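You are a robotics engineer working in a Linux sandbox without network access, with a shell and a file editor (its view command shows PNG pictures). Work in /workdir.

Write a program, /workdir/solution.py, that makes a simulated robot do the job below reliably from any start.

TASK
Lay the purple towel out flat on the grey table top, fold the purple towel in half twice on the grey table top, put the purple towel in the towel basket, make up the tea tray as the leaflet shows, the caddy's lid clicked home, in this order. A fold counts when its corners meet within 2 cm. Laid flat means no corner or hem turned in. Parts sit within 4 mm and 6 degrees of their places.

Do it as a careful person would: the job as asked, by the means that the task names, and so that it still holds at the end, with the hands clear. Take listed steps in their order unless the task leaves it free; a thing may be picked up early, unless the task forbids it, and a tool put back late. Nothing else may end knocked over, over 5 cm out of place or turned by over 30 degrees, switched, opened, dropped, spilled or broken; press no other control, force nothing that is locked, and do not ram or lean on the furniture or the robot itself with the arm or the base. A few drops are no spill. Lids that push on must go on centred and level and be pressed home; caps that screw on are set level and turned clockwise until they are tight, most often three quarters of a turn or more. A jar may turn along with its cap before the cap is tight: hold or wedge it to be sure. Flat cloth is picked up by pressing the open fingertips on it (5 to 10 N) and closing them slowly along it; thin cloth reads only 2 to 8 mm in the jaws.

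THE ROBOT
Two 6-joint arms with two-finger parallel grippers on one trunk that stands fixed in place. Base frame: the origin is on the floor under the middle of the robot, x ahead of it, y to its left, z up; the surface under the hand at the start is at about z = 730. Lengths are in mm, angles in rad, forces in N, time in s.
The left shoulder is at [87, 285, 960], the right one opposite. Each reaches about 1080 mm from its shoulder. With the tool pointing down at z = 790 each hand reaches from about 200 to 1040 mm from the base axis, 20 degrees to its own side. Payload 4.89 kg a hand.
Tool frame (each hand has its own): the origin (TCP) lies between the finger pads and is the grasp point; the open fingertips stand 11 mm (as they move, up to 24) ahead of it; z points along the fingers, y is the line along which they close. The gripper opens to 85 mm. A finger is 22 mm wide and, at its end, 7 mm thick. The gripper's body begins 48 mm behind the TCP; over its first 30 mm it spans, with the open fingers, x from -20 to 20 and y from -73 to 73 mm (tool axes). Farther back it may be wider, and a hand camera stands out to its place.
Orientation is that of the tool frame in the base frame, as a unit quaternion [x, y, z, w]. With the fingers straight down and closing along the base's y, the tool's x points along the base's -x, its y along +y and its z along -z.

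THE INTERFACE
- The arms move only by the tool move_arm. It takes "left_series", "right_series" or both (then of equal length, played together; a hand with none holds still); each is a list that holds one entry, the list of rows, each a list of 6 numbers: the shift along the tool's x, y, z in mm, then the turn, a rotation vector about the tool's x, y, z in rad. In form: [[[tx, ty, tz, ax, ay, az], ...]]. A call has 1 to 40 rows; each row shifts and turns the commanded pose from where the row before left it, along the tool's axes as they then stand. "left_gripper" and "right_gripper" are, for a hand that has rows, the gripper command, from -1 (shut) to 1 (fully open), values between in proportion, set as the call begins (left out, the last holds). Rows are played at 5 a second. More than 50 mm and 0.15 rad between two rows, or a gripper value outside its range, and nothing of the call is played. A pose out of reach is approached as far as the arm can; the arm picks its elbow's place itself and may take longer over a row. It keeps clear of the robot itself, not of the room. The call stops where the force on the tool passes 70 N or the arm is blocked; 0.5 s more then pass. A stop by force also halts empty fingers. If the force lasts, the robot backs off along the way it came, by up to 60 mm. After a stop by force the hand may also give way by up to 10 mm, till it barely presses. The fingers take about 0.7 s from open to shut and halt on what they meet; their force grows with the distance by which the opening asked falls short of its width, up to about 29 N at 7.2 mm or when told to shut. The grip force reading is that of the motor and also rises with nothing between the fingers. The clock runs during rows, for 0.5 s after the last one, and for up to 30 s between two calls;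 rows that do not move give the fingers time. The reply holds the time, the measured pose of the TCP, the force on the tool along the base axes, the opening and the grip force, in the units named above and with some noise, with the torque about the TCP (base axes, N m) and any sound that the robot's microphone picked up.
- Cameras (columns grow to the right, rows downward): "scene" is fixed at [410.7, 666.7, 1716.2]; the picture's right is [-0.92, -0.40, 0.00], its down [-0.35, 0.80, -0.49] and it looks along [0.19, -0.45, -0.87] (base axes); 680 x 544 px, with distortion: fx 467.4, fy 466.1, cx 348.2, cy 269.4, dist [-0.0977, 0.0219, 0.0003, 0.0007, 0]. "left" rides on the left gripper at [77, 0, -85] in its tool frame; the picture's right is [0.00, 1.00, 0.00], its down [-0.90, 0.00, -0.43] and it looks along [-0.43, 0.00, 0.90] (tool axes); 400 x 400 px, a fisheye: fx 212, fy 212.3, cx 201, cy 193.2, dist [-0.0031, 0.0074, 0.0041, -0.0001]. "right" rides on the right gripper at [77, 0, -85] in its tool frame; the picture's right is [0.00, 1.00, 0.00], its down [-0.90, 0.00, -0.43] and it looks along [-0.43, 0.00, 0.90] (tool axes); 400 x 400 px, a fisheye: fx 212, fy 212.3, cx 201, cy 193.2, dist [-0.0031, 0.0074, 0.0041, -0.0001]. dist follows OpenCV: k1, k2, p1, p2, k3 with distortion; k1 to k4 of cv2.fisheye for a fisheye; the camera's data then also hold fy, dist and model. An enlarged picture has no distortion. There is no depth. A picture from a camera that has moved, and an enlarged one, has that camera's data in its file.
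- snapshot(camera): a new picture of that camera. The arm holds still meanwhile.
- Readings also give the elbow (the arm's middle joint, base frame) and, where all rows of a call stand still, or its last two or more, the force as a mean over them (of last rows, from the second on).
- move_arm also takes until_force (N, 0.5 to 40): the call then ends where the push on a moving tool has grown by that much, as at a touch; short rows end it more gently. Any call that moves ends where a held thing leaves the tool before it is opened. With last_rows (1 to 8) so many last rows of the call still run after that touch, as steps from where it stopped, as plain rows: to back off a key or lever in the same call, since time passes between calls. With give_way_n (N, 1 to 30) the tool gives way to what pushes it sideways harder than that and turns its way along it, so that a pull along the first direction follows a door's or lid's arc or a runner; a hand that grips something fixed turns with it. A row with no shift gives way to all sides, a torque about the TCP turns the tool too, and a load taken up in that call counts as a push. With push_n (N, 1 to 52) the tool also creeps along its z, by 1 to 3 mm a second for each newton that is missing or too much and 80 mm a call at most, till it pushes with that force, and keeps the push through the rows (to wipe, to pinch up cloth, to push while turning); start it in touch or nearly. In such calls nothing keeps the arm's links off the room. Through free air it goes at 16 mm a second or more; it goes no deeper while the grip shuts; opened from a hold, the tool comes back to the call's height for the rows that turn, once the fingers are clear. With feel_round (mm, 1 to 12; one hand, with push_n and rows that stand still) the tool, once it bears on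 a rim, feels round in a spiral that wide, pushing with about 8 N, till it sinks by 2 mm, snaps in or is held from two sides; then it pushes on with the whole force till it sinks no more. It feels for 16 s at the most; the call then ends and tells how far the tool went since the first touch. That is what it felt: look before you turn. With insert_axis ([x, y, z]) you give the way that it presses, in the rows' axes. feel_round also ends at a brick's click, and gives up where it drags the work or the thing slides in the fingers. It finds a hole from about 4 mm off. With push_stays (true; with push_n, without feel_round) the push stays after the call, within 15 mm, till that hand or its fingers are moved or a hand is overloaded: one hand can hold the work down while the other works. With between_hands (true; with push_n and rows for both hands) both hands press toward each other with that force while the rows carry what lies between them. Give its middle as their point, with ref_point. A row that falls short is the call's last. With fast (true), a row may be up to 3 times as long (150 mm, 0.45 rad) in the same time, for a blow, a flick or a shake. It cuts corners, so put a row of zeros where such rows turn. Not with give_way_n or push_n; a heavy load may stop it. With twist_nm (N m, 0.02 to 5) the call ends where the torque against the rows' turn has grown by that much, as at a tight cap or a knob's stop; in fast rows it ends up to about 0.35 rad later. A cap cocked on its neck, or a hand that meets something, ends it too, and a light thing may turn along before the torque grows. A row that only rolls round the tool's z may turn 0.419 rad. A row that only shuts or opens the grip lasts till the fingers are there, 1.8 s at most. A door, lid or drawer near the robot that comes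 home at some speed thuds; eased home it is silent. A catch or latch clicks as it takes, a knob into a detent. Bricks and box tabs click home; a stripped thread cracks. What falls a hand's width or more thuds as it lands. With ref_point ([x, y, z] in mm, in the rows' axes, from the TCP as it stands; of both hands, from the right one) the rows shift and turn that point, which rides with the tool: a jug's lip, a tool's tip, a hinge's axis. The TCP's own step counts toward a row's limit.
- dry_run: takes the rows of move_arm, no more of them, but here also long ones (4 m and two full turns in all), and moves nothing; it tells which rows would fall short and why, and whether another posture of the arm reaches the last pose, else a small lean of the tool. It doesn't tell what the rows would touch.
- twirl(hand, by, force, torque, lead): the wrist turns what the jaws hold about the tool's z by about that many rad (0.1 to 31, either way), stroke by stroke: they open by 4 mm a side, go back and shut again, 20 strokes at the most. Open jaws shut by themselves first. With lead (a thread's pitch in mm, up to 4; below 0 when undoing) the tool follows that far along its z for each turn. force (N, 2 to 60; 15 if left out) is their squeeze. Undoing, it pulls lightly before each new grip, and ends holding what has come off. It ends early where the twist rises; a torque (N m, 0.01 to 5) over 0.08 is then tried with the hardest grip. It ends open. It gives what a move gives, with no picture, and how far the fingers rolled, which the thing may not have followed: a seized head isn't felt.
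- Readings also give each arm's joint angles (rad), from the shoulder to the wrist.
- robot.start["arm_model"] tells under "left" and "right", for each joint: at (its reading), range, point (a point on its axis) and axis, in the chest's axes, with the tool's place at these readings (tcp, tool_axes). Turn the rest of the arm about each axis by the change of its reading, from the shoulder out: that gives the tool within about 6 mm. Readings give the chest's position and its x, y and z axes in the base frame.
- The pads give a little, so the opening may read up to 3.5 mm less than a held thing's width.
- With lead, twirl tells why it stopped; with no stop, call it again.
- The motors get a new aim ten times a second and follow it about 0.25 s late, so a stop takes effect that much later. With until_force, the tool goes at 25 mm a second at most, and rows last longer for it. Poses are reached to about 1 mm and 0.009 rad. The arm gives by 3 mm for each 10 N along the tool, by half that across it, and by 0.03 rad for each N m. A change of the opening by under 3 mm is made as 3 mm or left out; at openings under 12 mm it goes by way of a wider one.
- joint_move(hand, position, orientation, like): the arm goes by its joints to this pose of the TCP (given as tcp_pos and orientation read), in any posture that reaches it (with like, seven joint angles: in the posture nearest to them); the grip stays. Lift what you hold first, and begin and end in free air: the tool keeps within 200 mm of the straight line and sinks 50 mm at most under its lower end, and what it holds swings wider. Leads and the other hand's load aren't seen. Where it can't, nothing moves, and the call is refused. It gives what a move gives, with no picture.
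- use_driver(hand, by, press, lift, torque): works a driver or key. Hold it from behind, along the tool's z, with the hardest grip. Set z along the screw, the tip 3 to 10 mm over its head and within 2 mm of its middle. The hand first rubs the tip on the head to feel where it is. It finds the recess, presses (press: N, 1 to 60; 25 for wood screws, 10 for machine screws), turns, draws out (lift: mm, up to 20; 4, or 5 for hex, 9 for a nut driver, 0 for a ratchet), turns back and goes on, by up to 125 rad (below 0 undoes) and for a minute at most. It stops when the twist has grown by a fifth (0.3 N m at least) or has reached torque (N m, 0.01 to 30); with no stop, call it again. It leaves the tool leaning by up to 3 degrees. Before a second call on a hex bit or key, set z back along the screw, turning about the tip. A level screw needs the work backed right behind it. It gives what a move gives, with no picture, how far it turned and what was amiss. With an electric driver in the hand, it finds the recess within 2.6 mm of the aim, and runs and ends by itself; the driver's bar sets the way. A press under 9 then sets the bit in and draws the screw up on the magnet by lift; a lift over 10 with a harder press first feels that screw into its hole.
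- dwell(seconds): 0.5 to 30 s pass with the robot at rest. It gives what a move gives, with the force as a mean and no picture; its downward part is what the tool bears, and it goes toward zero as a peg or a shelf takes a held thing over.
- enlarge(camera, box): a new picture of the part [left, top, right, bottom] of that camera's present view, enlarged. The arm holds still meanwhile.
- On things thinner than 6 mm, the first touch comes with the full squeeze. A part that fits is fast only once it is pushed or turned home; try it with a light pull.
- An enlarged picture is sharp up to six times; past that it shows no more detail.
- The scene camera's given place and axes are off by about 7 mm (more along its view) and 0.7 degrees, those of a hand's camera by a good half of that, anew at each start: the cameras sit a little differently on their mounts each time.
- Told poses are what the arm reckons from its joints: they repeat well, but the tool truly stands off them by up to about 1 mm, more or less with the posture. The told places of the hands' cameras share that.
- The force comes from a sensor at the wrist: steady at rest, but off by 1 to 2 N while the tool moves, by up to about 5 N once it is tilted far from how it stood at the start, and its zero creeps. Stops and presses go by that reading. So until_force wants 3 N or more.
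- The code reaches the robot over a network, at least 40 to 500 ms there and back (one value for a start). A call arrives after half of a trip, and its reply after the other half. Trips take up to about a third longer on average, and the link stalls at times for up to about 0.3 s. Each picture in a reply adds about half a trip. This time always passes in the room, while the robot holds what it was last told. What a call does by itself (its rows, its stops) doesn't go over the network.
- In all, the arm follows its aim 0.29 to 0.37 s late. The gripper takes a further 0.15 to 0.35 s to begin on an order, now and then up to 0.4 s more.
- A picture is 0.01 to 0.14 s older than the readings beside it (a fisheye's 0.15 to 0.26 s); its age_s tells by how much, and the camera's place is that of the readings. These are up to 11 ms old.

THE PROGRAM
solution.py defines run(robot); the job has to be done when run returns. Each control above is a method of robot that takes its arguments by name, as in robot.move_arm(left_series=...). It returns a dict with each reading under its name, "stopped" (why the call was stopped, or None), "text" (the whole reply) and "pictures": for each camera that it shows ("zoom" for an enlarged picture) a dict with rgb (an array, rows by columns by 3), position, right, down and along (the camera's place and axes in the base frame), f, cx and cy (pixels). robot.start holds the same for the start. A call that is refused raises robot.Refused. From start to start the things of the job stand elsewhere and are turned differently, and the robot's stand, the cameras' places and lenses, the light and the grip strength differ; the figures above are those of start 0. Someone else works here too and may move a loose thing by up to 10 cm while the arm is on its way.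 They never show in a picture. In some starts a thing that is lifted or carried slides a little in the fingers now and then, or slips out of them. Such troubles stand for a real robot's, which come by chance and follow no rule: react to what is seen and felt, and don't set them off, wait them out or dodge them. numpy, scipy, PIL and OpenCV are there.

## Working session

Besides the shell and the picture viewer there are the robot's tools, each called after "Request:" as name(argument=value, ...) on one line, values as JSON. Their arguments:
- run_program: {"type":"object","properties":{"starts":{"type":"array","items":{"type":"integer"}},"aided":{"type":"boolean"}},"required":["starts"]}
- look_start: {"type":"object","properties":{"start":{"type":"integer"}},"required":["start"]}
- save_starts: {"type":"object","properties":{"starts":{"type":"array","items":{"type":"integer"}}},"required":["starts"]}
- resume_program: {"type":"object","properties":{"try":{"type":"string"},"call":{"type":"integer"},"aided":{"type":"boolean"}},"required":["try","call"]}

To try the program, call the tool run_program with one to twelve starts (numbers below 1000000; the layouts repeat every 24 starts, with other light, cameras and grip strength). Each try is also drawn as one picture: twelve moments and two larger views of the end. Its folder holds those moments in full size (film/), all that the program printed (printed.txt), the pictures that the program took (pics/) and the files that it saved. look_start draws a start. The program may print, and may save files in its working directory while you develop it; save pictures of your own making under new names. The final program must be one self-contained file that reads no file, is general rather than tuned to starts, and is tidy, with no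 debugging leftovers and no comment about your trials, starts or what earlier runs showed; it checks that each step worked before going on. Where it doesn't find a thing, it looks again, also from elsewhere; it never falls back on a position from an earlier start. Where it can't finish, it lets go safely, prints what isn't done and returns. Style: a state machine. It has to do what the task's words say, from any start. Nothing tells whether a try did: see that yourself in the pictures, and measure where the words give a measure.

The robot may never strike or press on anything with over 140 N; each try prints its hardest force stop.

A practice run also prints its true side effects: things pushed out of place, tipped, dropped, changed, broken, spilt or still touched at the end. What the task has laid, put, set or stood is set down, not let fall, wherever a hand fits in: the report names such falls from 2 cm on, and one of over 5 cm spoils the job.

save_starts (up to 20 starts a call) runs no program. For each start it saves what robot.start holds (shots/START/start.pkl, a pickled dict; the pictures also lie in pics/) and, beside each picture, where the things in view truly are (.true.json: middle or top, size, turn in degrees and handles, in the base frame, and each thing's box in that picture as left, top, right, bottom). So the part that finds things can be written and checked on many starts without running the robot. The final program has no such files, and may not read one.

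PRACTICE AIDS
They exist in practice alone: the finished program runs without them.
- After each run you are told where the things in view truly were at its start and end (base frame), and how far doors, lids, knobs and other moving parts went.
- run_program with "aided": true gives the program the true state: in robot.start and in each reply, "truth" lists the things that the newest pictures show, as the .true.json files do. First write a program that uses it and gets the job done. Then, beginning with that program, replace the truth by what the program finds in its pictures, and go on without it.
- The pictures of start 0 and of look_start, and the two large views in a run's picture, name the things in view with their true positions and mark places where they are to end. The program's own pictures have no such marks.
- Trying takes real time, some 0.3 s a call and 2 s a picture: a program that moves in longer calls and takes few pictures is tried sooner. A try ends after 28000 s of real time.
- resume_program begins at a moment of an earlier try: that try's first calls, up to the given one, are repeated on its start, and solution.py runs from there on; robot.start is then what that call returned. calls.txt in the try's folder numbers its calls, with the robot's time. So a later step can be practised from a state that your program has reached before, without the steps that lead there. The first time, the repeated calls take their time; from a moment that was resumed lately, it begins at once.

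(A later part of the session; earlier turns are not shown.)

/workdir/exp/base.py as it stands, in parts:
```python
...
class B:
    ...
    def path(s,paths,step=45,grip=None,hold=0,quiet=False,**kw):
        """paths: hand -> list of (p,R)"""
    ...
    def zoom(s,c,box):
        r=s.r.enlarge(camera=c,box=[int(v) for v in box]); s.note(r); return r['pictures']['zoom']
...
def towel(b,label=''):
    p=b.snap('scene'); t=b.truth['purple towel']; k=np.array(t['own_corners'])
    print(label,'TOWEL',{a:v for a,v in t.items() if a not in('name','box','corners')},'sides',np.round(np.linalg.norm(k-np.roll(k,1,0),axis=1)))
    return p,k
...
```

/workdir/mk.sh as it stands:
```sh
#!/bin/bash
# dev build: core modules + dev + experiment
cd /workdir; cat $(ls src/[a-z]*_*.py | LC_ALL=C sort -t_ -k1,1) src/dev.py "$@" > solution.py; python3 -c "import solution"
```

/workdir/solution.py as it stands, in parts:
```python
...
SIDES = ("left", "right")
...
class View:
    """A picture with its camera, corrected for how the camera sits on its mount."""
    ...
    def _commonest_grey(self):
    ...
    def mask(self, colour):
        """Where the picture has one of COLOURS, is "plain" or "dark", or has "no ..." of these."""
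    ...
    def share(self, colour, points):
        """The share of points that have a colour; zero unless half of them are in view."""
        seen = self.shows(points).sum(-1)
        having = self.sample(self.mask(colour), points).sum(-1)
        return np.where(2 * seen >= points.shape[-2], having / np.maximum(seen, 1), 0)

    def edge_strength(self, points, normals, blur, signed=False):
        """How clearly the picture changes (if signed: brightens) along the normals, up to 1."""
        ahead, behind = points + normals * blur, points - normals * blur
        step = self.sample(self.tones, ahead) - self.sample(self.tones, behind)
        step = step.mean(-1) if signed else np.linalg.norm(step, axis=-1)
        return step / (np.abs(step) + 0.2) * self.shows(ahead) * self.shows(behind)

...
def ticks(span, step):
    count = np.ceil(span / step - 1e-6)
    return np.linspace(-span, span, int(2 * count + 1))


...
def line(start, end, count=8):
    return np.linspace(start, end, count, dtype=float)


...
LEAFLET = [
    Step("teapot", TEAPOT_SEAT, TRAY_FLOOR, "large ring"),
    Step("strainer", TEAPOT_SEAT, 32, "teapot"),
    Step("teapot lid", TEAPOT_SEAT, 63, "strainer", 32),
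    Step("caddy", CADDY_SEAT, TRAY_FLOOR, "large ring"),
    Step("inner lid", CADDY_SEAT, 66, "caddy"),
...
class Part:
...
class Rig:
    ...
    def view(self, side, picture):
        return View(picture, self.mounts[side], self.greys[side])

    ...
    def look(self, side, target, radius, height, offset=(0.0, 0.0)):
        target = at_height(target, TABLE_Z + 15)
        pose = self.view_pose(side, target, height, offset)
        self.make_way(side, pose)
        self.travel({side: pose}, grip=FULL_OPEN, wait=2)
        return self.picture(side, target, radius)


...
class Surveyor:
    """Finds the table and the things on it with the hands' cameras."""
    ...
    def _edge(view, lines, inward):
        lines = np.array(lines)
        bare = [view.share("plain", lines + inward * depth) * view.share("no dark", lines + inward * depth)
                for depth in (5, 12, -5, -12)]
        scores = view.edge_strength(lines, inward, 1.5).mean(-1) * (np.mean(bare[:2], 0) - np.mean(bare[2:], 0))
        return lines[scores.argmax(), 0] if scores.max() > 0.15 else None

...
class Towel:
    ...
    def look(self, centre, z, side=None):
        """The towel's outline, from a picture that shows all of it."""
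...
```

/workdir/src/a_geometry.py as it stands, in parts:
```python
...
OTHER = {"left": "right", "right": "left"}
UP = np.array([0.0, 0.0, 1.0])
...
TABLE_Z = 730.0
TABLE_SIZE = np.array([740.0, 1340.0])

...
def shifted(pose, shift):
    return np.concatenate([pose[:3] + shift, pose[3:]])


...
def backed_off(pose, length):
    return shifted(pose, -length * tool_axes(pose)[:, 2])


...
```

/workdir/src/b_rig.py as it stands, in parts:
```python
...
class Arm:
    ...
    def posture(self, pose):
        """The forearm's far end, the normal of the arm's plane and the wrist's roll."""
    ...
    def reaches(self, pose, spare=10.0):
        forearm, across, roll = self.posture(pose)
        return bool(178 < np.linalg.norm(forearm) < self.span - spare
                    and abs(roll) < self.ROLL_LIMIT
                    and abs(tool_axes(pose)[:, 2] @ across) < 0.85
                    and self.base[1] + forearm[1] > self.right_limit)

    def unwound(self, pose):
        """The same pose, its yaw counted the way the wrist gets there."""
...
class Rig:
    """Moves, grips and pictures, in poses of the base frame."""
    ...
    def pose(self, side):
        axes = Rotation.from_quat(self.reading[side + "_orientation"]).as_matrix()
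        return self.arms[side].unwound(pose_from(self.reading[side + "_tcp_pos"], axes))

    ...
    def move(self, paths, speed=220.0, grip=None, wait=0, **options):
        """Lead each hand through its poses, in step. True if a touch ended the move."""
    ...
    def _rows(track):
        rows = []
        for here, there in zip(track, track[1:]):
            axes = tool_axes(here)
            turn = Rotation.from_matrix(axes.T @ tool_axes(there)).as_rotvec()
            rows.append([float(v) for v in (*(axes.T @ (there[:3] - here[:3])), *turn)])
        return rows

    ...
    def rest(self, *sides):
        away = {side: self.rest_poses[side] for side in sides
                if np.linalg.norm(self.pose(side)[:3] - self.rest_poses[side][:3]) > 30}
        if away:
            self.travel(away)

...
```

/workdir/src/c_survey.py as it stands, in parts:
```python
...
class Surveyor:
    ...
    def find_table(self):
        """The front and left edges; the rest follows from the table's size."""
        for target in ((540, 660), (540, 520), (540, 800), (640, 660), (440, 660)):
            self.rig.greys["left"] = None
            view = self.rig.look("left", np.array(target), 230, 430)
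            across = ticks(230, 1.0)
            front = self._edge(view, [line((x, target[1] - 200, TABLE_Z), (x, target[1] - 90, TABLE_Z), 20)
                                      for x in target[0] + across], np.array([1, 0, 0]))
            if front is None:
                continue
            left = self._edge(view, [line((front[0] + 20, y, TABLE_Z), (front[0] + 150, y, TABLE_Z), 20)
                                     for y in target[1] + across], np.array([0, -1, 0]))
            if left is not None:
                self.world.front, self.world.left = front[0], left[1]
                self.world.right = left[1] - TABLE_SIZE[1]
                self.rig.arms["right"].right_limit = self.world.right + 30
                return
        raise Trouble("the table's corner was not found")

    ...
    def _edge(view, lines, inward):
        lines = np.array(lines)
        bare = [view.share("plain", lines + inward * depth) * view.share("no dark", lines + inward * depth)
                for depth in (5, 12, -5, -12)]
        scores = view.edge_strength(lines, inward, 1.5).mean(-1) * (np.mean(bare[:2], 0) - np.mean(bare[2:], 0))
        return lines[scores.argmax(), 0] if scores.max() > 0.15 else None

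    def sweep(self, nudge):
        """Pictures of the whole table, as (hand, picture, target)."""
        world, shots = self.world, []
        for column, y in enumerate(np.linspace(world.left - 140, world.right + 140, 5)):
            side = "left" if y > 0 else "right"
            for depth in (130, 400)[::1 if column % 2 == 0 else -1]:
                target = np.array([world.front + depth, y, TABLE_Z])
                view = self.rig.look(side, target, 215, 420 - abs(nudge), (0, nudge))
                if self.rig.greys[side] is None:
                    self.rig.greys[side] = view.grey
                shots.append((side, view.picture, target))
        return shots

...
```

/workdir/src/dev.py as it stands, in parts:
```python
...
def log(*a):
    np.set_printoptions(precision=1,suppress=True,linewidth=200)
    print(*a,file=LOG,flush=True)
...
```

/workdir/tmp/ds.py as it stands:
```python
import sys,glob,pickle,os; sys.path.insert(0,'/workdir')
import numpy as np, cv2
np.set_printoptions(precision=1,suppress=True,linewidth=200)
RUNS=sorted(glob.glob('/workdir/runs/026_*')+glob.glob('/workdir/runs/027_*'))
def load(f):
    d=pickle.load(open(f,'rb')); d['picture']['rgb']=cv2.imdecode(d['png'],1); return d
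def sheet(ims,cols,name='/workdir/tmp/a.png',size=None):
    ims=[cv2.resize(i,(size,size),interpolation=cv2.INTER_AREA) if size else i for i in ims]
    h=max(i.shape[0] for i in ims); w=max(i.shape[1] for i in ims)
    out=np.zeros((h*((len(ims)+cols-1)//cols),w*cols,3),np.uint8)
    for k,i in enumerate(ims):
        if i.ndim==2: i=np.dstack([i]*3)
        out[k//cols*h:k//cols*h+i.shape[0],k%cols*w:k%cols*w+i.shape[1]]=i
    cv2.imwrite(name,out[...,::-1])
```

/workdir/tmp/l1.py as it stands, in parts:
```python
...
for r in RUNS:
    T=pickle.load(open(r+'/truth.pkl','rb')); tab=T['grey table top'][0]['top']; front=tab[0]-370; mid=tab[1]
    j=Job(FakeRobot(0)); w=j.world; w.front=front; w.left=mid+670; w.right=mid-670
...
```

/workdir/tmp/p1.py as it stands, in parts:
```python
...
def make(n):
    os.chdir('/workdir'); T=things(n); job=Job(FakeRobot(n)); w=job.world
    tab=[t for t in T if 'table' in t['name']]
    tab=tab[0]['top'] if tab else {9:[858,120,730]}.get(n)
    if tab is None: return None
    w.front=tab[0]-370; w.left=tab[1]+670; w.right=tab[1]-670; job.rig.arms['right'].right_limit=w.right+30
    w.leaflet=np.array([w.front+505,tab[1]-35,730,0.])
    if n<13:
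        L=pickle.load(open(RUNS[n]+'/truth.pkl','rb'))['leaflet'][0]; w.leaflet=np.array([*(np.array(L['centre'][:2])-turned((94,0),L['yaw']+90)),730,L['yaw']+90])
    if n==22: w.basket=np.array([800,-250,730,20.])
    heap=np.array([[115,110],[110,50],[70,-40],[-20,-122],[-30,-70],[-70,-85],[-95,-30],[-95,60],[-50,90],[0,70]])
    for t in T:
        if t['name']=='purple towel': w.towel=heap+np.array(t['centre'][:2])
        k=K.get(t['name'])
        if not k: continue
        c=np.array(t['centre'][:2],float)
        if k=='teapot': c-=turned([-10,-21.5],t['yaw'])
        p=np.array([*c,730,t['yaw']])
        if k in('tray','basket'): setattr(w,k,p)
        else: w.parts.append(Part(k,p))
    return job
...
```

View /workdir/tmp/a.png

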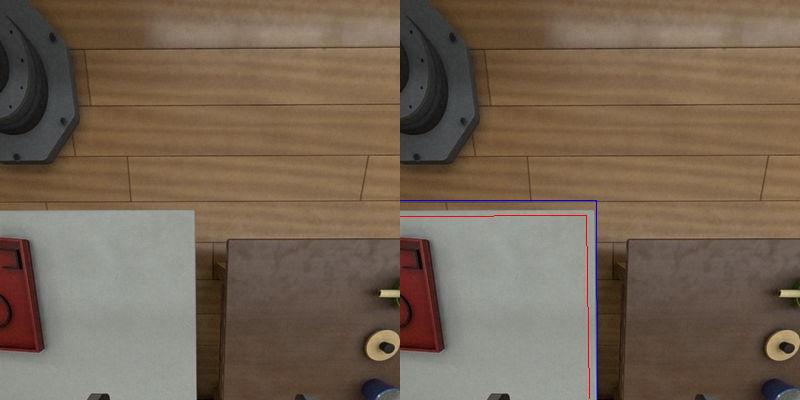

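```bash
cd /workdir; python3 - <<'EOF'
import sys; sys.path.insert(0,'tmp')
from ds import *
from solution import *
import json
T=pickle.load(open(RUNS[12]+'/truth.pkl','rb')); print(T['grey table top'])
f=sorted(glob.glob('runs/029_start36/pics/*zoom.png'))[0]; J=json.load(open(f[:-3]+'json'))
J['rgb']=cv2.imread(f)[...,::-1]; J={k:(np.array(v) if isinstance(v,list) else v) for k,v in J.items()}
v=View(J); print(v.grey, v.tones[300,100],v.tones[100,300],v.tones[300,300])
out=[v.rgb,(v.mask('plain')*255).astype(np.uint8)]
for r in RUNS[:10]:
    d=load(r+'/survey0.pkl'); u=View(d['picture']); out+=[(u.rgb*(0.4+0.6*u.mask('plain')[...,None])).astype(np.uint8)]
sheet(out,6,size=230)
for x in range(460,495,2):
    L=line((x,460,730),(x,570,730),20); print(x,v.share('plain',L).round(2),v.edge_strength(L,np.array([1,0,0]),1.5).mean().round(2),end=' | ')
EOF
```

```text
[{'name': 'grey table top', 'top': [858.0, -30.0, 730.0], 'size': [1340.0, 740.0], 'yaw': -90.0}]
[4.7 4.6 4.5] [5.1 5.1 5.1] [5.1 4.9 4.6] [4.7 4.6 4.5]
460 0.0 0.24 | 462 0.0 0.19 | 464 0.0 0.16 | 466 0.0 0.28 | 468 0.0 0.55 | 470 0.0 0.43 | 472 0.0 0.43 | 474 0.0 0.13 | 476 0.0 0.27 | 478 0.75 0.63 | 480 1.0 0.75 | 482 0.96 0.59 | 484 0.31 0.18 | 486 0.04 0.06 | 488 0.04 0.06 | 490 0.02 0.08 | 492 0.02 0.05 | 494 0.13 0.05 | 
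```

View /workdir/tmp/a.png

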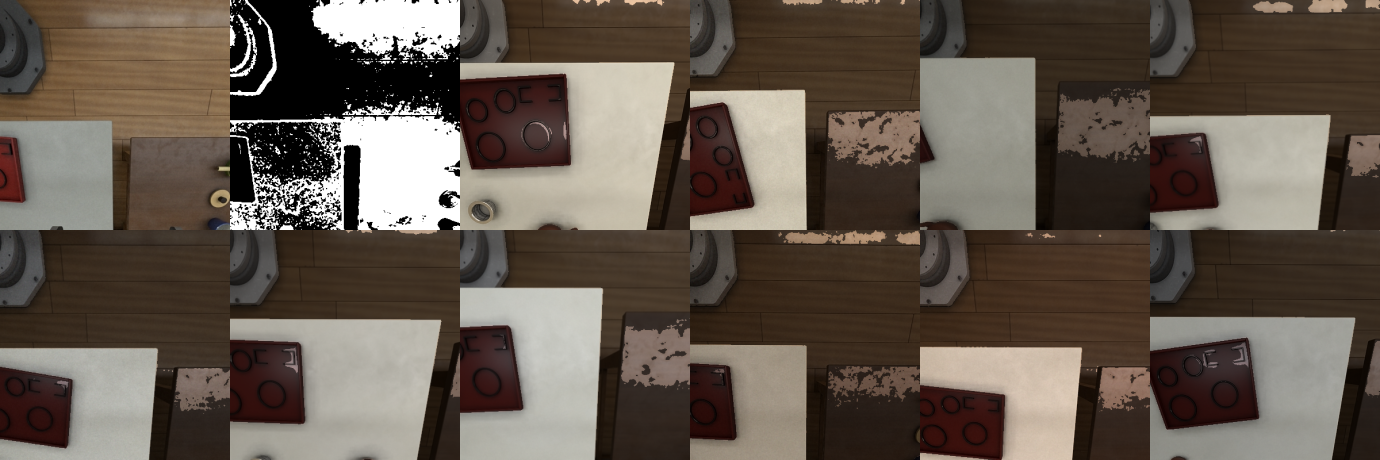

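```bash
cd /workdir; python3 - <<'EOF'
import sys; sys.path.insert(0,'tmp')
from ds import *
from solution import *
MO=pickle.load(open('tmp/mounts.pkl','rb'))
for r in RUNS:
    T=pickle.load(open(r+'/truth.pkl','rb')); tab=T['grey table top'][0]['top']; front=tab[0]-370; left=tab[1]+670; right=tab[1]-670
    D=[load(r+f'/survey{i}.pkl') for i in range(10)]
    g={s:[View(d['picture']).grey for d in D if d['side']==s and d['target'][0]>front+200][1 if s=='left' else 0] for s in SIDES}
    v=View(D[0]['picture'],MO[r,'left'],g['left']); u=View(D[8]['picture'],MO[r,'right'],g['right'])
    a=ticks(100,1.)
    f=Surveyor._edge(v,[line((x,left-200,730),(x,left-90,730),20) for x in front+a],np.array([1,0,0]))
    l=Surveyor._edge(v,[line((front+20,y,730),(front+150,y,730),20) for y in left+a],np.array([0,-1,0]))
    q=Surveyor._edge(u,[line((front+20,y,730),(front+150,y,730),20) for y in right+a],np.array([0,1,0]))
    print(r[-2:],None if f is None else f[0]-front,None if l is None else l[1]-left,None if q is None else q[1]-right, (v._commonest_grey()-v.grey).round(2).tolist())
EOF
```

```text
24 -9.0 8.0 -9.0 [0.17, 0.18, 0.19]
25 -8.0 9.0 -8.0 [0.09, 0.09, 0.1]
26 -9.0 10.0 -10.0 [0.04, 0.04, 0.05]
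27 -10.0 9.0 -9.0 [0.02, 0.03, 0.05]
28 -9.0 8.0 -9.0 [0.1, 0.11, 0.12]Traceback (most recent call last):
  File "<stdin>", line 9, in <module>
KeyError: ('/workdir/runs/027_start29', 'right')
```

```bash
cd /workdir; python3 - <<'EOF'
p='src/c_survey.py'; s=open(p).read()
s=s.replace('''        """The front and left edges; the rest follows from the table's size."""
        for target in ((540, 660), (540, 520), (540, 800), (640, 660), (440, 660)):
            self.rig.greys["left"] = None
''','''        """Learn the table's grey and find its front and left edges; the rest follows from its size."""
        for side, y in (("right", -180), ("left", 320)):
            self.rig.greys[side] = None
            self.rig.greys[side] = self.rig.look(side, np.array([760, y]), 190, 420).grey
        for target in ((540, 660), (540, 520), (540, 800), (640, 660), (440, 660)):
''')
s=s.replace('''                self.world.front, self.world.left = front[0], left[1]
                self.world.right = left[1] - TABLE_SIZE[1]
''','''                self.world.front, self.world.left = front[0] + TABLE_MARGIN, left[1] - TABLE_MARGIN
                self.world.right = left[1] - TABLE_LENGTH + TABLE_MARGIN
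''')
s=s.replace('''                if self.rig.greys[side] is None:
                    self.rig.greys[side] = view.grey
''','')
s=s.replace('''        bare = [view.share("plain", lines + inward * depth) * view.share("no dark", lines + inward * depth)
                for depth in (5, 12, -5, -12)]''','''        bare = [view.share("plain", lines + inward * depth) * view.share("no dark", lines + inward * depth)
                for depth in (4, 9, -4, -9)]''')
open(p,'w').write(s)
p='src/a_geometry.py'; s=open(p).read()
s=s.replace("TABLE_SIZE = np.array([740.0, 1340.0])","TABLE_LENGTH = 1360.0\nTABLE_MARGIN = 10.0")
open(p,'w').write(s)
p='src/dev.py'; s=open(p).read()
s+='''def dump_state(job,name='state.pkl'):
    w=job.world; d={k:v for k,v in vars(w).items() if k!='parts'}
    d['parts']=[(p.kind,p.place,None if p.step is None else [i for i,s in enumerate(LEAFLET) if s is p.step][0]) for p in w.parts]
    pickle.dump((d,job.rig.mounts,job.rig.greys,job.towel.zone,job.tray_shift),open(name,'wb'))
def load_state(job,state):
    d,job.rig.mounts,job.rig.greys,job.towel.zone,job.tray_shift=state
    vars(job.world).update(d); job.world.parts=[Part(k,np.array(p),None if i is None else LEAFLET[i]) for k,p,i in d['parts']]
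    job.rig.arms['right'].right_limit=job.world.right+30; job.surveyor.calibrated=set(SIDES)
'''
open(p,'w').write(s)
EOF
grep -n TABLE_SIZE src/*; sed -n '/TOWEL heap/,$p' runs/029_start36/log.txt | cut -c1-150 | head -70; python3 - <<'EOF'
import sys; sys.path.insert(0,'/workdir/tmp')
from ds import *
from solution import *
out=[]
for i in range(2,6):
    d=load(f'/workdir/runs/029_start36/towel{i}.pkl'); v=View(d['picture']); v.position,v.axes=d['position'],d['axes']; im=v.rgb.copy(); out.append(im)
sheet(out,4)
EOF
```

```text
TOWEL heap [[524, 44, 734], [593, -53, 733], [632, -109, 737], [709, 156, 739]] 0.34 791.0
[(np.float32(0.58666664), array([ 630.2, -107.5]), array([-0.5, -0.9])), (np.float32(0.45333338), array([708.2, 153.5]), array([0.3, 0.9])), (np.float
   #106 254.5 l [700.6, 129.2, 826.8, -18.6, 0.0, -0.1] F[0.0, -0.6, 0.6] w46.1 g0.1 j-5   
   #106 254.5 r [641.5, -83.7, 827.0, -26.8, 0.0, -0.1] F[-0.1, -0.2, 0.1] w46.4 g0.1 j45   
   #107 255.9 l [700.1, 129.5, 772.6, -18.6, 0.0, -0.1] F[0.0, -0.8, 0.5] w46.1 g0.0 j-5   
   #107 255.9 r [642.2, -84.6, 772.0, -26.8, 0.0, -0.1] F[0.2, 0.8, 1.0] w46.4 g0.0 j45   
   #108 258.5 l [700.3, 129.3, 754.7, -18.8, 0.2, -0.2] F[-1.1, 0.3, 7.1] w46.4 g0.8 j-5 {'push_n': 7}  
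   #108 258.5 r [642.2, -84.5, 756.9, -26.7, -0.0, 0.1] F[-1.7, -0.1, 5.2] w46.4 g1.0 j45 {'push_n': 7}  
   #109 260.7 l [700.9, 127.9, 757.2, -18.8, -0.1, -0.0] F[-1.2, -2.1, 8.0] w23.9 g1.8 j-5 {'push_n': 7}  
   #109 260.7 r [643.0, -84.2, 758.7, -27.2, 0.2, 0.5] F[0.8, 1.5, 7.3] w24.8 g2.0 j45 {'push_n': 7}  
   #110 262.7 l [700.9, 128.3, 757.7, -18.8, 0.1, 0.1] F[-0.5, -2.2, 6.8] w12.1 g1.1 j-5 {'push_n': 7}  
   #110 262.7 r [642.8, -84.1, 759.3, -27.2, 0.2, 0.5] F[-0.6, 1.3, 6.7] w11.5 g3.4 j46 {'push_n': 7}  
   #111 264.6 l [701.0, 128.4, 757.5, -18.8, 0.1, 0.1] F[-0.6, -2.4, 7.8] w5.2 g18.7 j-5 {'push_n': 7}  
   #111 264.6 r [642.5, -84.1, 759.3, -27.2, -0.2, 0.2] F[-0.3, 0.8, 6.5] w6.8 g15.9 j46 {'push_n': 7}  
   #112 266.1 l [699.6, 129.1, 793.9, -18.8, -0.1, 0.3] F[0.0, -0.5, 0.3] w5.2 g18.3 j-5   
   #112 266.1 r [641.9, -85.1, 795.1, -27.2, -0.1, 0.1] F[-0.5, 1.5, 0.6] w6.5 g15.2 j45   
   #113 269.3 l [631.5, 133.5, 1119.5, 0.0, -0.2, 0.0] F[0.1, -0.7, -0.6] w4.9 g17.9 j14   
   #113 269.3 r [630.5, -88.2, 1120.8, 0.3, -0.1, 0.0] F[0.3, 0.3, -0.2] w5.9 g14.0 j18   
   #114 272.7 l [427.8, 55.7, 950.6, 0.0, 0.0, -0.2] F[-0.3, -3.0, -0.1] w5.2 g18.7 j30   
   #114 272.7 r [427.6, -189.5, 947.8, 0.2, 0.0, 0.2] F[0.1, 3.3, 0.4] w6.5 g14.2 j14   
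   #115 277.1 l [772.8, 57.2, 762.5, -0.1, 0.1, -0.3] F[-0.9, -5.9, 0.7] w5.2 g18.9 j17   
   #115 277.1 r [773.4, -191.8, 763.6, -0.3, 0.1, 0.0] F[-0.5, 5.5, 0.5] w6.5 g15.2 j8   
   #116 280.0 l [772.0, 55.2, 763.6, -0.2, 0.0, -0.3] F[-0.1, -0.4, -0.7] w30.1 g0.1 j17   
   #116 280.0 r [772.9, -190.9, 764.0, -0.3, 0.2, 0.1] F[0.1, 0.3, 0.2] w30.4 g0.1 j8   
   #117 281.6 l [773.8, 59.7, 840.9, 0.1, 0.2, 0.1] F[0.3, -0.4, -0.6] w30.1 g0.1 j17   
   #117 281.6 r [774.1, -192.9, 842.6, -0.3, 0.3, -0.3] F[-0.2, 0.6, 0.2] w30.4 g0.0 j8   
   #118 286.0 l [370.5, 519.0, 1019.5, 0.1, 0.2, -0.1] F[0.3, -0.8, -0.1] w30.1 g0.2 j-42   
   #119 288.8 r [729.5, -66.2, 1069.1, -0.2, -5.2, -0.0] F[-0.3, 0.6, 0.3] w85.1 g0.0 j17   
   #120 enlarge {'camera': 'right', 'box': [96, 12, 306, 222]}
TOWEL flat [[497, 102, 733], [493, -215, 733], [791, -218, 733], [807, 89, 736]] 0.98 747.0
  * flat? [320.2 309.8 305.5 319.7] [-3.1 -8.7 -3.1 -5.7] 0.98
corners [[ 494.9  104. ]
 [ 485.  -216. ]
 [ 794.7 -216. ]
 [ 814.2   88.9]]
   #121 294.4 l [797.2, 69.5, 826.8, -92.3, -0.1, -0.4] F[0.1, -0.5, -0.4] w40.0 g0.1 j-76   
   #121 294.4 r [782.2, -197.2, 827.7, 88.2, -0.0, 0.2] F[-1.2, 0.1, 0.4] w40.3 g0.0 j-81   
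   #122 295.8 l [800.0, 71.6, 761.2, -91.7, 0.2, 0.1] F[-0.1, -0.3, -0.1] w40.0 g0.0 j-76   
   #122 295.8 r [781.7, -197.9, 761.8, 88.2, 0.2, -0.1] F[-0.3, 0.3, 0.0] w40.3 g0.0 j-81   
   #123 297.6 l [800.7, 71.6, 755.7, -91.6, 0.2, -0.1] F[-1.6, 0.2, 6.9] w40.9 g1.6 j-76 {'push_n': 7}  
   #123 297.6 r [781.9, -197.2, 755.5, 88.2, 0.2, 0.0] F[-0.2, -0.7, 6.2] w40.9 g1.3 j-81 {'push_n': 7}  
   #124 299.6 l [800.3, 71.6, 757.3, -91.8, -0.0, 0.5] F[0.6, -2.2, 7.2] w4.3 g27.3 j-76 {'push_n': 7}  
   #124 299.6 r [781.9, -197.0, 757.7, 88.3, 0.4, -0.1] F[-3.1, 1.0, 7.5] w5.9 g27.8 j-81 {'push_n': 7}  
   #125 302.6 l [541.2, 84.7, 764.7, -92.3, 0.0, -0.3] F[-0.1, -3.4, 0.9] w4.0 g27.7 j-71   
   #125 302.6 r [533.0, -198.0, 764.1, 87.7, -0.2, -0.2] F[-0.7, 2.6, 1.1] w5.9 g28.1 j-77   
   #126 304.6 l [541.9, 85.3, 764.8, -92.3, 0.0, -0.3] F[-0.2, -0.6, 0.3] w30.1 g0.1 j-71   
   #126 304.6 r [533.4, -199.1, 764.1, 87.7, -0.2, -0.2] F[0.3, 0.6, -0.3] w30.1 g0.1 j-78   
   #127 306.2 l [541.9, 85.6, 845.0, -92.3, 0.0, -0.3] F[-0.4, -0.6, -0.8] w30.1 g0.0 j-71   
   #127 306.2 r [533.4, -199.1, 844.6, 87.7, -0.2, -0.2] F[-1.0, -0.3, -0.1] w30.1 g0.1 j-78   
   #128 309.8 l [369.5, 519.8, 1019.6, -0.0, -0.2, -0.2] F[-0.3, -0.5, -0.3] w30.1 g0.1 j-42   
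   #129 313.8 r [659.8, -65.3, 1067.2, -0.1, -5.2, -0.1] F[-0.5, 0.1, 0.3] w85.1 g0.1 j19   
   #130 enlarge {'camera': 'right', 'box': [95, 12, 305, 222]}
TOWEL fold1 [[519, 106, 733], [503, -211, 733], [495, -215, 737], [516, 100, 749]] 0.51 750.0
corners [[ 513.6  105. ]
 [ 494.  -218.6]
 [ 646.5 -222.1]
 [ 669.8   93.7]] [324.2 152.6 316.6 156.6]
   #131 317.6 r [554.8, -211.8, 825.5, -3.6, 0.1, 9.1] F[0.0, -0.8, 0.1] w44.5 g0.0 j8   
   #132 319.0 r [555.0, -211.7, 759.3, -3.6, 0.1, 9.0] F[-1.3, -0.5, 0.9] w44.5 g0.1 j8   
   #133 320.6 r [554.7, -211.2, 755.8, -3.6, 0.1, 8.8] F[-1.1, -0.5, 5.7] w44.5 g0.4 j8 {'push_n': 8}  
   #134 322.2 r [554.8, -205.8, 757.1, -3.3, 0.1, 12.8] F[-3.8, -3.2, 9.5] w28.4 g1.8 j7 {'push_n': 8}  
   #135 324.4 r [555.5, -201.8, 757.2, -3.4, 0.1, 20.5] F[-1.5, 0.1, 6.2] w15.7 g0.0 j4 {'push_n': 8}  
   #136 326.6 r [555.6, -197.5, 756.9, -3.5, 0.1, 20.8] F[-1.1, 0.4, 8.5] w5.6 g16.4 j4 {'push_n': 8}  
   #137 330.2 r [571.5, 76.3, 777.8, -3.6, -0.1, -0.5] F[-0.3, -0.5, 1.2] w4.9 g27.2 j37   
   #138 332.0 r [571.4, 76.1, 777.8, -3.6, -0.1, -0.5] F[-0.3, -0.6, 0.9] w29.5 g0.1 j37   
   #139 333.6 r [571.8, 75.1, 858.0, -3.6, -0.1, -0.3] F[-0.1, 0.0, 1.3] w29.5 g0.1 j37   
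   #140 337.2 r [371.4, -380.3, 1019.4, 0.2, 0.3, 0.1] F[-0.7, -0.1, 0.4] w29.5 g0.2 j-18   
   #141 342.6 l [659.5, 3.5, 1069.2, 0.2, -4.7, 0.2] F[-0.4, 0.0, 0.2] w85.1 g0.1 j24   
   #142 enlarge {'camera': 'left', 'box': [95, 11, 305, 221]}
TOWEL fold2 [[518, 108, 733], [523, 88, 754], [517, 112, 751], [513, 102, 740]] 0.26 779.0
```

View /workdir/tmp/a.png

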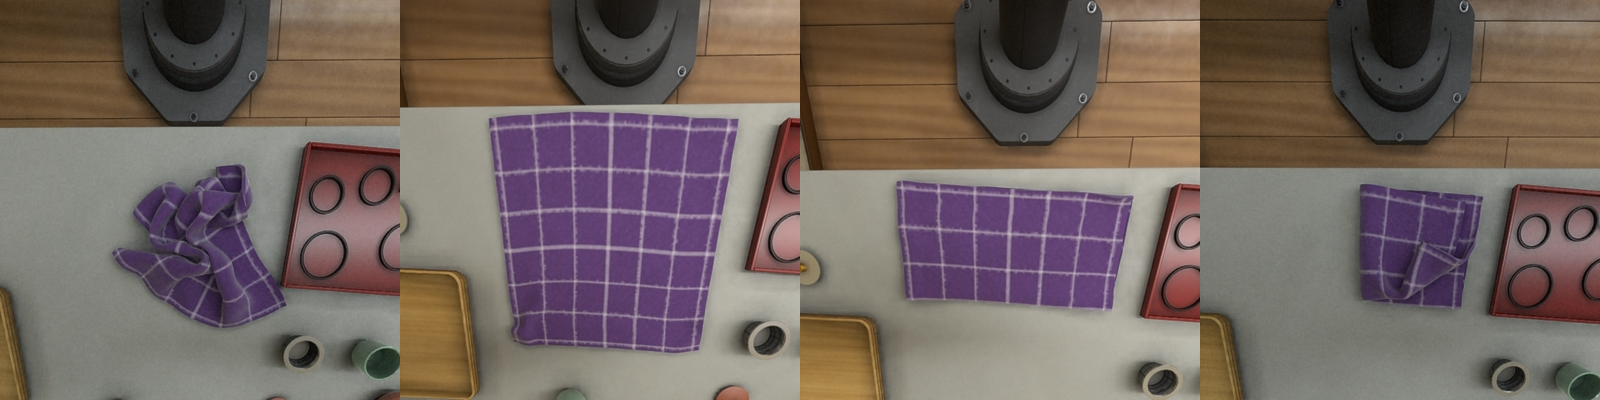

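```bash
cd /workdir; cat > exp/r2.py <<'EOF'
def run(robot):
    rig=Rig(robot)
    def dry(paths):
        k={}
        for s,P in paths.items():
            a=rig.arms[s]; t=[rig.pose(s)]
            for p in P:
                p=a.unwound(np.array(p,float)); h=t[-1]; t+=[h+(p-h)*u for u in np.linspace(0,1,7)[1:]]
            k[s+'_series']=[rig._rows(t)]
        try: return robot.dry_run(**k)['text'].replace('\n',' ')[:150]
        except robot.Refused as e: return 'REF '+str(e)[:100]
    rig.move({'left':[np.array([560,260,950,0,0,0.])],'right':[np.array([560,-200,950,0,0,0.])]})
    for front,zy in((438,-110),(438,185),(538,-40),(538,125)):
        for far in SIDES:
            for lf,ln in((0,0),(10,10),(0,25),(15,20)):
                near=OTHER[far]; xn=front+34+22; xf=xn+116
                P={far:[[xf+(0 if far=='left' else 0),zy-140+(330 if far=='left' else 0),900,0,-lf,0],[xf,zy-140,800,0,-lf,0],[xf,zy-140,757,0,-lf,0],[xf,zy,870,0,-lf,0],[xf,zy+140,775,0,-lf,0]],
                   near:[[xn-60,zy-140+(330 if near=='left' else 0),900,180,-ln,0],[xn,zy-140,800,180,-ln,0],[xn,zy-140,757,180,-ln,0],[xn,zy,870,180,-ln,0],[xn,zy+140,775,180,-ln,0]]}
                # keep the near wrist on one side of its stop
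                Q={far:P[far],near:[[*p[:3],0,ln,0] for p in P[near]]}
                log(front,zy,far,lf,ln,'cam in:',dry(Q))
    rig.rest('left')
    for front,y in((438,-110),(438,50),(438,260),(538,-40),(538,200)):
        for az in(0,25,45):
            for tilt in(90,70):
                for flip in(1,-1):
                    p=np.array([front-15,y,745,az+90*flip,0,-tilt*flip],float)
                    log(front,y,az,tilt,flip,rig.arms['right'].reaches(p),round(rig.arms['right'].posture(p)[2]),dry({'right':[shifted(backed_off(p,60),UP*150),backed_off(p,60),p]}))
EOF
./mk.sh exp/r2.py
```

```text
(no output)
```

Request:
run_program(starts=[0], aided=true)

```text
start 0: the program ran to its end; ended at 20 s after 94 calls; force stops 0; side effects: none; picture: runs/030_start0/film.png
truly, at the start (base frame, mm): purple towel middle [640.0, 118.0, 750.0], its own corners [[547.0, 155.0, 733.0], [594.0, 54.0, 733.0], [617.0, -7.0, 737.0], [751.0, 234.0, 737.0]], 33% lying open; grey table top top [808.0, 120.0, 730.0], turned -90.0 degrees; chaki basket top [744.0, -138.0, 734.0], turned -80.0 degrees; lacquer tea tray middle [549.0, 460.0, 740.0], turned -88.0 degrees; clay teapot middle [832.0, 549.0, 762.0], turned -153.0 degrees; tea strainer middle [750.0, 355.0, 749.0], turned 81.0 degrees; clay teapot lid middle [857.0, 325.0, 744.0], turned 142.0 degrees; copper caddy middle [562.0, -104.0, 762.0], turned 134.0 degrees; inner caddy lid middle [529.0, -214.0, 739.0], turned -130.0 degrees; celadon cup middle [875.0, 202.0, 758.0], turned 117.0 degrees; celadon cup middle [608.0, 270.0, 758.0], turned -65.0 degrees; wrapped sweet middle [497.0, 12.0, 738.0], turned -25.0 degrees; outer caddy lid middle [499.0, -420.0, 745.0], turned -76.0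 degrees; towel basket middle [744.0, -138.0, 744.0], turned -80.0 degrees
truly, at the end (base frame, mm): purple towel middle [640.0, 118.0, 750.0], its own corners [[547.0, 155.0, 733.0], [594.0, 54.0, 733.0], [617.0, -7.0, 737.0], [751.0, 234.0, 737.0]], 33% lying open; grey table top top [808.0, 120.0, 730.0], turned -90.0 degrees; chaki basket top [744.0, -138.0, 734.0], turned -80.0 degrees; lacquer tea tray middle [549.0, 460.0, 740.0], turned -88.0 degrees; clay teapot middle [832.0, 549.0, 762.0], turned -153.0 degrees; tea strainer middle [750.0, 355.0, 749.0], turned 81.0 degrees; clay teapot lid middle [857.0, 325.0, 744.0], turned 142.0 degrees; copper caddy middle [562.0, -104.0, 762.0], turned 134.0 degrees; inner caddy lid middle [529.0, -214.0, 739.0], turned -130.0 degrees; celadon cup middle [875.0, 202.0, 758.0], turned 117.0 degrees; celadon cup middle [608.0, 270.0, 758.0], turned -65.0 degrees; wrapped sweet middle [497.0, 12.0, 738.0], turned -25.0 degrees; outer caddy lid middle [499.0, -420.0, 745.0], turned -76.0 degrees; towel basket middle [744.0, -138.0, 744.0], turned -80.0 degrees
```

```bash
cd /workdir; sed -e 's/hand would fall short//; s/every row is in reach/OK/; s/the arm would meet//' runs/030_start0/log.txt | cut -c1-130
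```

```text
438 -110 left 0 0 cam in: OK
438 -110 left 10 10 cam in: OK
438 -110 left 0 25 cam in: OK
438 -110 left 15 20 cam in: OK
438 -110 right 0 0 cam in: left : row 11, 12, 13, 14, 15, 16 (row 11:  the other arm; short by 17.0 mm and 0.0 rad; another postur
438 -110 right 10 10 cam in: left : row 12, 13, 14 (row 12:  the other arm; short by 9.0 mm and 0.0 rad; another posture of the ar
438 -110 right 0 25 cam in: OK
438 -110 right 15 20 cam in: OK
438 185 left 0 0 cam in: left : row 12, 13, 14, 15, 16, 17, 18, 19 (row 12:  the other arm; short by 46.0 mm and 0.0 rad; another 
438 185 left 10 10 cam in: left : row 27 (row 27:  the other arm; short by 20.0 mm and 0.0 rad; another posture of the arm reaches
438 185 left 0 25 cam in: OK
438 185 left 15 20 cam in: OK
438 185 right 0 0 cam in: left : row 12, 13, 14, 15, 16, 17, 18, 19 (row 12:  the other arm; short by 27.0 mm and 0.0 rad; another
438 185 right 10 10 cam in: right : row 29, 30 (row 29: joint 3 at its end (1 is at the shoulder); short by 15.0 mm and 0.0 rad; n
438 185 right 0 25 cam in: OK
438 185 right 15 20 cam in: right : row 28, 29, 30 (row 28: joint 3 at its end (1 is at the shoulder); short by 15.0 mm and 0.0 ra
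538 -40 left 0 0 cam in: left : row 12, 13, 14, 15, 16, 17, 18 (row 12:  the other arm; short by 19.0 mm and 0.0 rad; another post
538 -40 left 10 10 cam in: OK
538 -40 left 0 25 cam in: OK
538 -40 left 15 20 cam in: left : row 12, 13, 14, 15, 16, 17, 18 (row 12: joint 3 at its end (1 is at the shoulder); short by 20.0
538 -40 right 0 0 cam in: left : row 11, 12, 13, 14, 15, 16, 17, 18 (row 11:  the other arm; short by 6.0 mm and 0.0 rad; another 
538 -40 right 10 10 cam in: OK
538 -40 right 0 25 cam in: OK
538 -40 right 15 20 cam in: OK
538 125 left 0 0 cam in: left : row 12, 13 (row 12:  the other arm; short by 40.0 mm and 0.0 rad; another posture of the arm reach
538 125 left 10 10 cam in: right : row 29, 30 (row 29:  the other arm; short by 6.0 mm and 0.0 rad; no clear posture reaches the l
538 125 left 0 25 cam in: OK
538 125 left 15 20 cam in: OK
538 125 right 0 0 cam in: left : row 12, 13, 14, 15, 16, 17, 18, 19 (row 12:  the other arm; short by 40.0 mm and 0.0 rad; another
538 125 right 10 10 cam in: right : row 27, 28, 29, 30 (row 27: joint 3 at its end (1 is at the shoulder); short by 10.0 mm and 0.
538 125 right 0 25 cam in: right : row 30 (row 30: joint 3 at its end (1 is at the shoulder); short by 29.0 mm and 0.0 rad; no cle
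538 125 right 15 20 cam in: right : row 26, 27, 28, 29, 30 (row 26: joint 3 at its end (1 is at the shoulder); short by 26.0 mm an
438 -110 0 90 1 True 90 right : row 6, 7, 8, 9, 10, 11, 12, 13, 14, 15, 16, 17, 18 (row 6:  the robot's body; short by 30.0 mm and
438 -110 0 90 -1 True -90 right : row 6, 7, 8, 9, 10, 11, 12, 13, 14, 15, 16, 17, 18 (row 6:  the robot's body; short by 33.0 mm a
438 -110 0 70 1 True 72 right : row 8, 9, 10, 11, 12, 13, 14, 15, 16, 17, 18 (row 8:  the robot's body; short by 3.0 mm and 0.0 ra
438 -110 0 70 -1 True -108 right : row 8, 9, 10, 11, 12, 13, 14, 15, 16, 17, 18 (row 8:  the robot's body; short by 3.0 mm and 0.0
438 -110 25 90 1 True 90 right : row 6, 7, 8, 9, 10, 11, 12, 13, 14, 15, 16, 17, 18 (row 6: joint 4 at its end (1 is at the should
438 -110 25 90 -1 True -90 right : row 5, 6, 7, 8, 9, 10, 11, 12, 13, 14, 15, 16, 17, 18 (row 5:  the robot's body; short by 33.0 
438 -110 25 70 1 True 91 right : row 6, 7, 8, 9, 10, 11, 12, 13, 14, 15, 16, 17, 18 (row 6:  the robot's body; short by 5.0 mm and
438 -110 25 70 -1 True -89 right : row 5, 6, 7, 8, 9, 10, 11, 12, 13, 14, 15, 16, 17, 18 (row 5:  the robot's body; short by 12.0 
438 -110 45 90 1 True 90 right : row 5, 6, 7, 8, 9, 10, 11, 12, 13, 14, 15, 16, 17, 18 (row 5: joint 4 at its end (1 is at the sho
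438 -110 45 90 -1 True -90 right : row 5, 6, 7, 8, 9, 10, 11, 12, 13, 14, 15, 16, 17, 18 (row 5:  the robot's body; short by 28.0 
438 -110 45 70 1 True 106 right : row 6, 7, 8, 9, 10, 11, 12, 13, 14, 15, 16, 17, 18 (row 6:  the robot's body; short by 28.0 mm a
438 -110 45 70 -1 True -74 right : row 5, 6, 7, 8, 9, 10, 11, 12, 13, 14, 15, 16, 17, 18 (row 5:  the robot's body; short by 10.0 
438 50 0 90 1 False 90 right : row 6, 7, 8, 9, 10, 11, 12, 13, 14, 15, 16, 17, 18 (row 6:  the robot's body; short by 39.0 mm and 
438 50 0 90 -1 False -90 right : row 6, 7, 8, 9, 10, 11, 12, 13, 14, 15, 16, 17, 18 (row 6:  the robot's body; short by 47.0 mm an
438 50 0 70 1 True 61 right : row 9, 10, 11, 12, 13, 14, 15, 16, 17, 18 (row 9:  the robot's body; short by 17.0 mm and 0.0 rad; n
438 50 0 70 -1 True -119 right : row 9, 10, 11, 12, 13, 14, 15, 16, 17, 18 (row 9:  the robot's body; short by 17.0 mm and 0.0 rad
438 50 25 90 1 True 90 right : row 6, 7, 8, 9, 10, 11, 12, 13, 14, 15, 16, 17, 18 (row 6:  the robot's body; short by 44.0 mm and 
438 50 25 90 -1 True -90 right : row 6, 7, 8, 9, 10, 11, 12, 13, 14, 15, 16, 17, 18 (row 6:  the robot's body; short by 41.0 mm an
438 50 25 70 1 True 82 right : row 8, 9, 10, 11, 12, 13, 14, 15, 16, 17, 18 (row 8:  the robot's body; short by 8.0 mm and 0.0 rad
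438 50 25 70 -1 True -98 right : row 8, 9, 10, 11, 12, 13, 14, 15, 16, 17, 18 (row 8:  the robot's body; short by 8.0 mm and 0.0 r
438 50 45 90 1 True 90 right : row 6, 7, 8, 9, 10, 11, 12, 13, 14, 15, 16, 17, 18 (row 6:  the robot's body; short by 39.0 mm and 
438 50 45 90 -1 True -90 right : row 6, 7, 8, 9, 10, 11, 12, 13, 14, 15, 16, 17, 18 (row 6: joint 4 at its end (1 is at the should
438 50 45 70 1 True 93 right : row 9, 10, 11, 12, 13, 14, 15, 16, 17, 18 (row 9:  the robot's body; short by 22.0 mm and 0.0 rad; 
438 50 45 70 -1 True -87 right : row 9, 10, 11, 12, 13, 14, 15, 16, 17, 18 (row 9:  the robot's body; short by 22.0 mm and 0.0 rad
438 260 0 90 1 False 90 right : row 5, 6, 7, 8, 9, 10, 11, 12, 13, 14, 15, 16, 17, 18 (row 5:  the other arm; short by 84.0 mm and
438 260 0 90 -1 False -90 right : row 6, 7, 8, 9, 10, 11, 12, 13, 14, 15, 16, 17, 18 (row 6:  the robot's body; short by 72.0 mm a
438 260 0 70 1 False 50 right : row 5, 6, 7, 8, 9, 10, 11, 12, 13, 14, 15, 16, 17, 18 (row 5:  the other arm; short by 29.0 mm and
438 260 0 70 -1 False -130 right : row 6, 7, 8, 9, 10, 11, 12, 13, 14, 15, 16, 17, 18 (row 6:  the other arm; short by 49.0 mm and
438 260 25 90 1 True 90 right : row 6, 7, 8, 9, 10, 11, 12, 13, 14, 15, 16, 17, 18 (row 6:  the robot's body; short by 68.0 mm and
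438 260 25 90 -1 True -90 right : row 6, 7, 8, 9, 10, 11, 12, 13, 14, 15, 16, 17, 18 (row 6:  the robot's body; short by 64.0 mm a
438 260 25 70 1 True 75 right : row 8, 9, 10, 11, 12, 13, 14, 15, 16, 17, 18 (row 8:  the robot's body; short by 6.0 mm and 0.0 ra
438 260 25 70 -1 True -105 right : row 8, 9, 10, 11, 12, 13, 14, 15, 16, 17, 18 (row 8:  the robot's body; short by 6.0 mm and 0.0
438 260 45 90 1 True 90 right : row 6, 7, 8, 9, 10, 11, 12, 13, 14, 15, 16, 17, 18 (row 6:  the robot's body; short by 63.0 mm and
438 260 45 90 -1 True -90 right : row 9, 10, 11, 12, 13, 14, 15, 16, 17, 18 (row 9:  the robot's body; short by 15.0 mm and 0.0 ra
438 260 45 70 1 True 87 right : row 9, 10, 11, 12, 13, 14, 15, 16, 17 (row 9:  the robot's body; short by 16.0 mm and 0.0 rad; ano
438 260 45 70 -1 True -93 right : row 9, 10, 11, 12, 13, 14, 15, 16, 17 (row 9:  the robot's body; short by 15.0 mm and 0.0 rad; a
538 -40 0 90 1 True 90 OK
538 -40 0 90 -1 True -90 OK
538 -40 0 70 1 True 74 right : row 9, 10, 11, 12, 13, 14, 15, 16 (row 9:  the robot's body; short by 6.0 mm and 0.0 rad; another p
538 -40 0 70 -1 True -106 right : row 9, 10, 11, 12, 13, 14, 15, 16 (row 9:  the robot's body; short by 6.0 mm and 0.0 rad; anothe
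538 -40 25 90 1 True 90 right : row 6, 7, 8, 9, 10, 11, 12, 13, 14, 15, 16, 17, 18 (row 6: joint 4 at its end (1 is at the shoulde
538 -40 25 90 -1 True -90 right : row 6, 7, 8, 9, 10, 11, 12, 13, 14, 15, 16, 17, 18 (row 6: joint 4 at its end (1 is at the shoul
538 -40 25 70 1 True 89 OK
538 -40 25 70 -1 True -91 OK
538 -40 45 90 1 True 90 right : row 6, 7, 8, 9, 10, 11, 12, 13, 14, 15, 16, 17, 18 (row 6: joint 4 at its end (1 is at the shoulde
538 -40 45 90 -1 True -90 right : row 6, 7, 8, 9, 10, 11, 12, 13, 14, 15, 16, 17, 18 (row 6: joint 4 at its end (1 is at the shoul
538 -40 45 70 1 True 101 OK
538 -40 45 70 -1 True -79 OK
538 200 0 90 1 False 90 OK
538 200 0 90 -1 False -90 OK
538 200 0 70 1 True 62 OK
538 200 0 70 -1 True -118 OK
538 200 25 90 1 True 90 OK
538 200 25 90 -1 True -90 OK
538 200 25 70 1 True 81 OK
538 200 25 70 -1 True -99 OK
538 200 45 90 1 True 90 OK
538 200 45 90 -1 True -90 OK
538 200 45 70 1 True 91 OK
538 200 45 70 -1 True -89 OK
```

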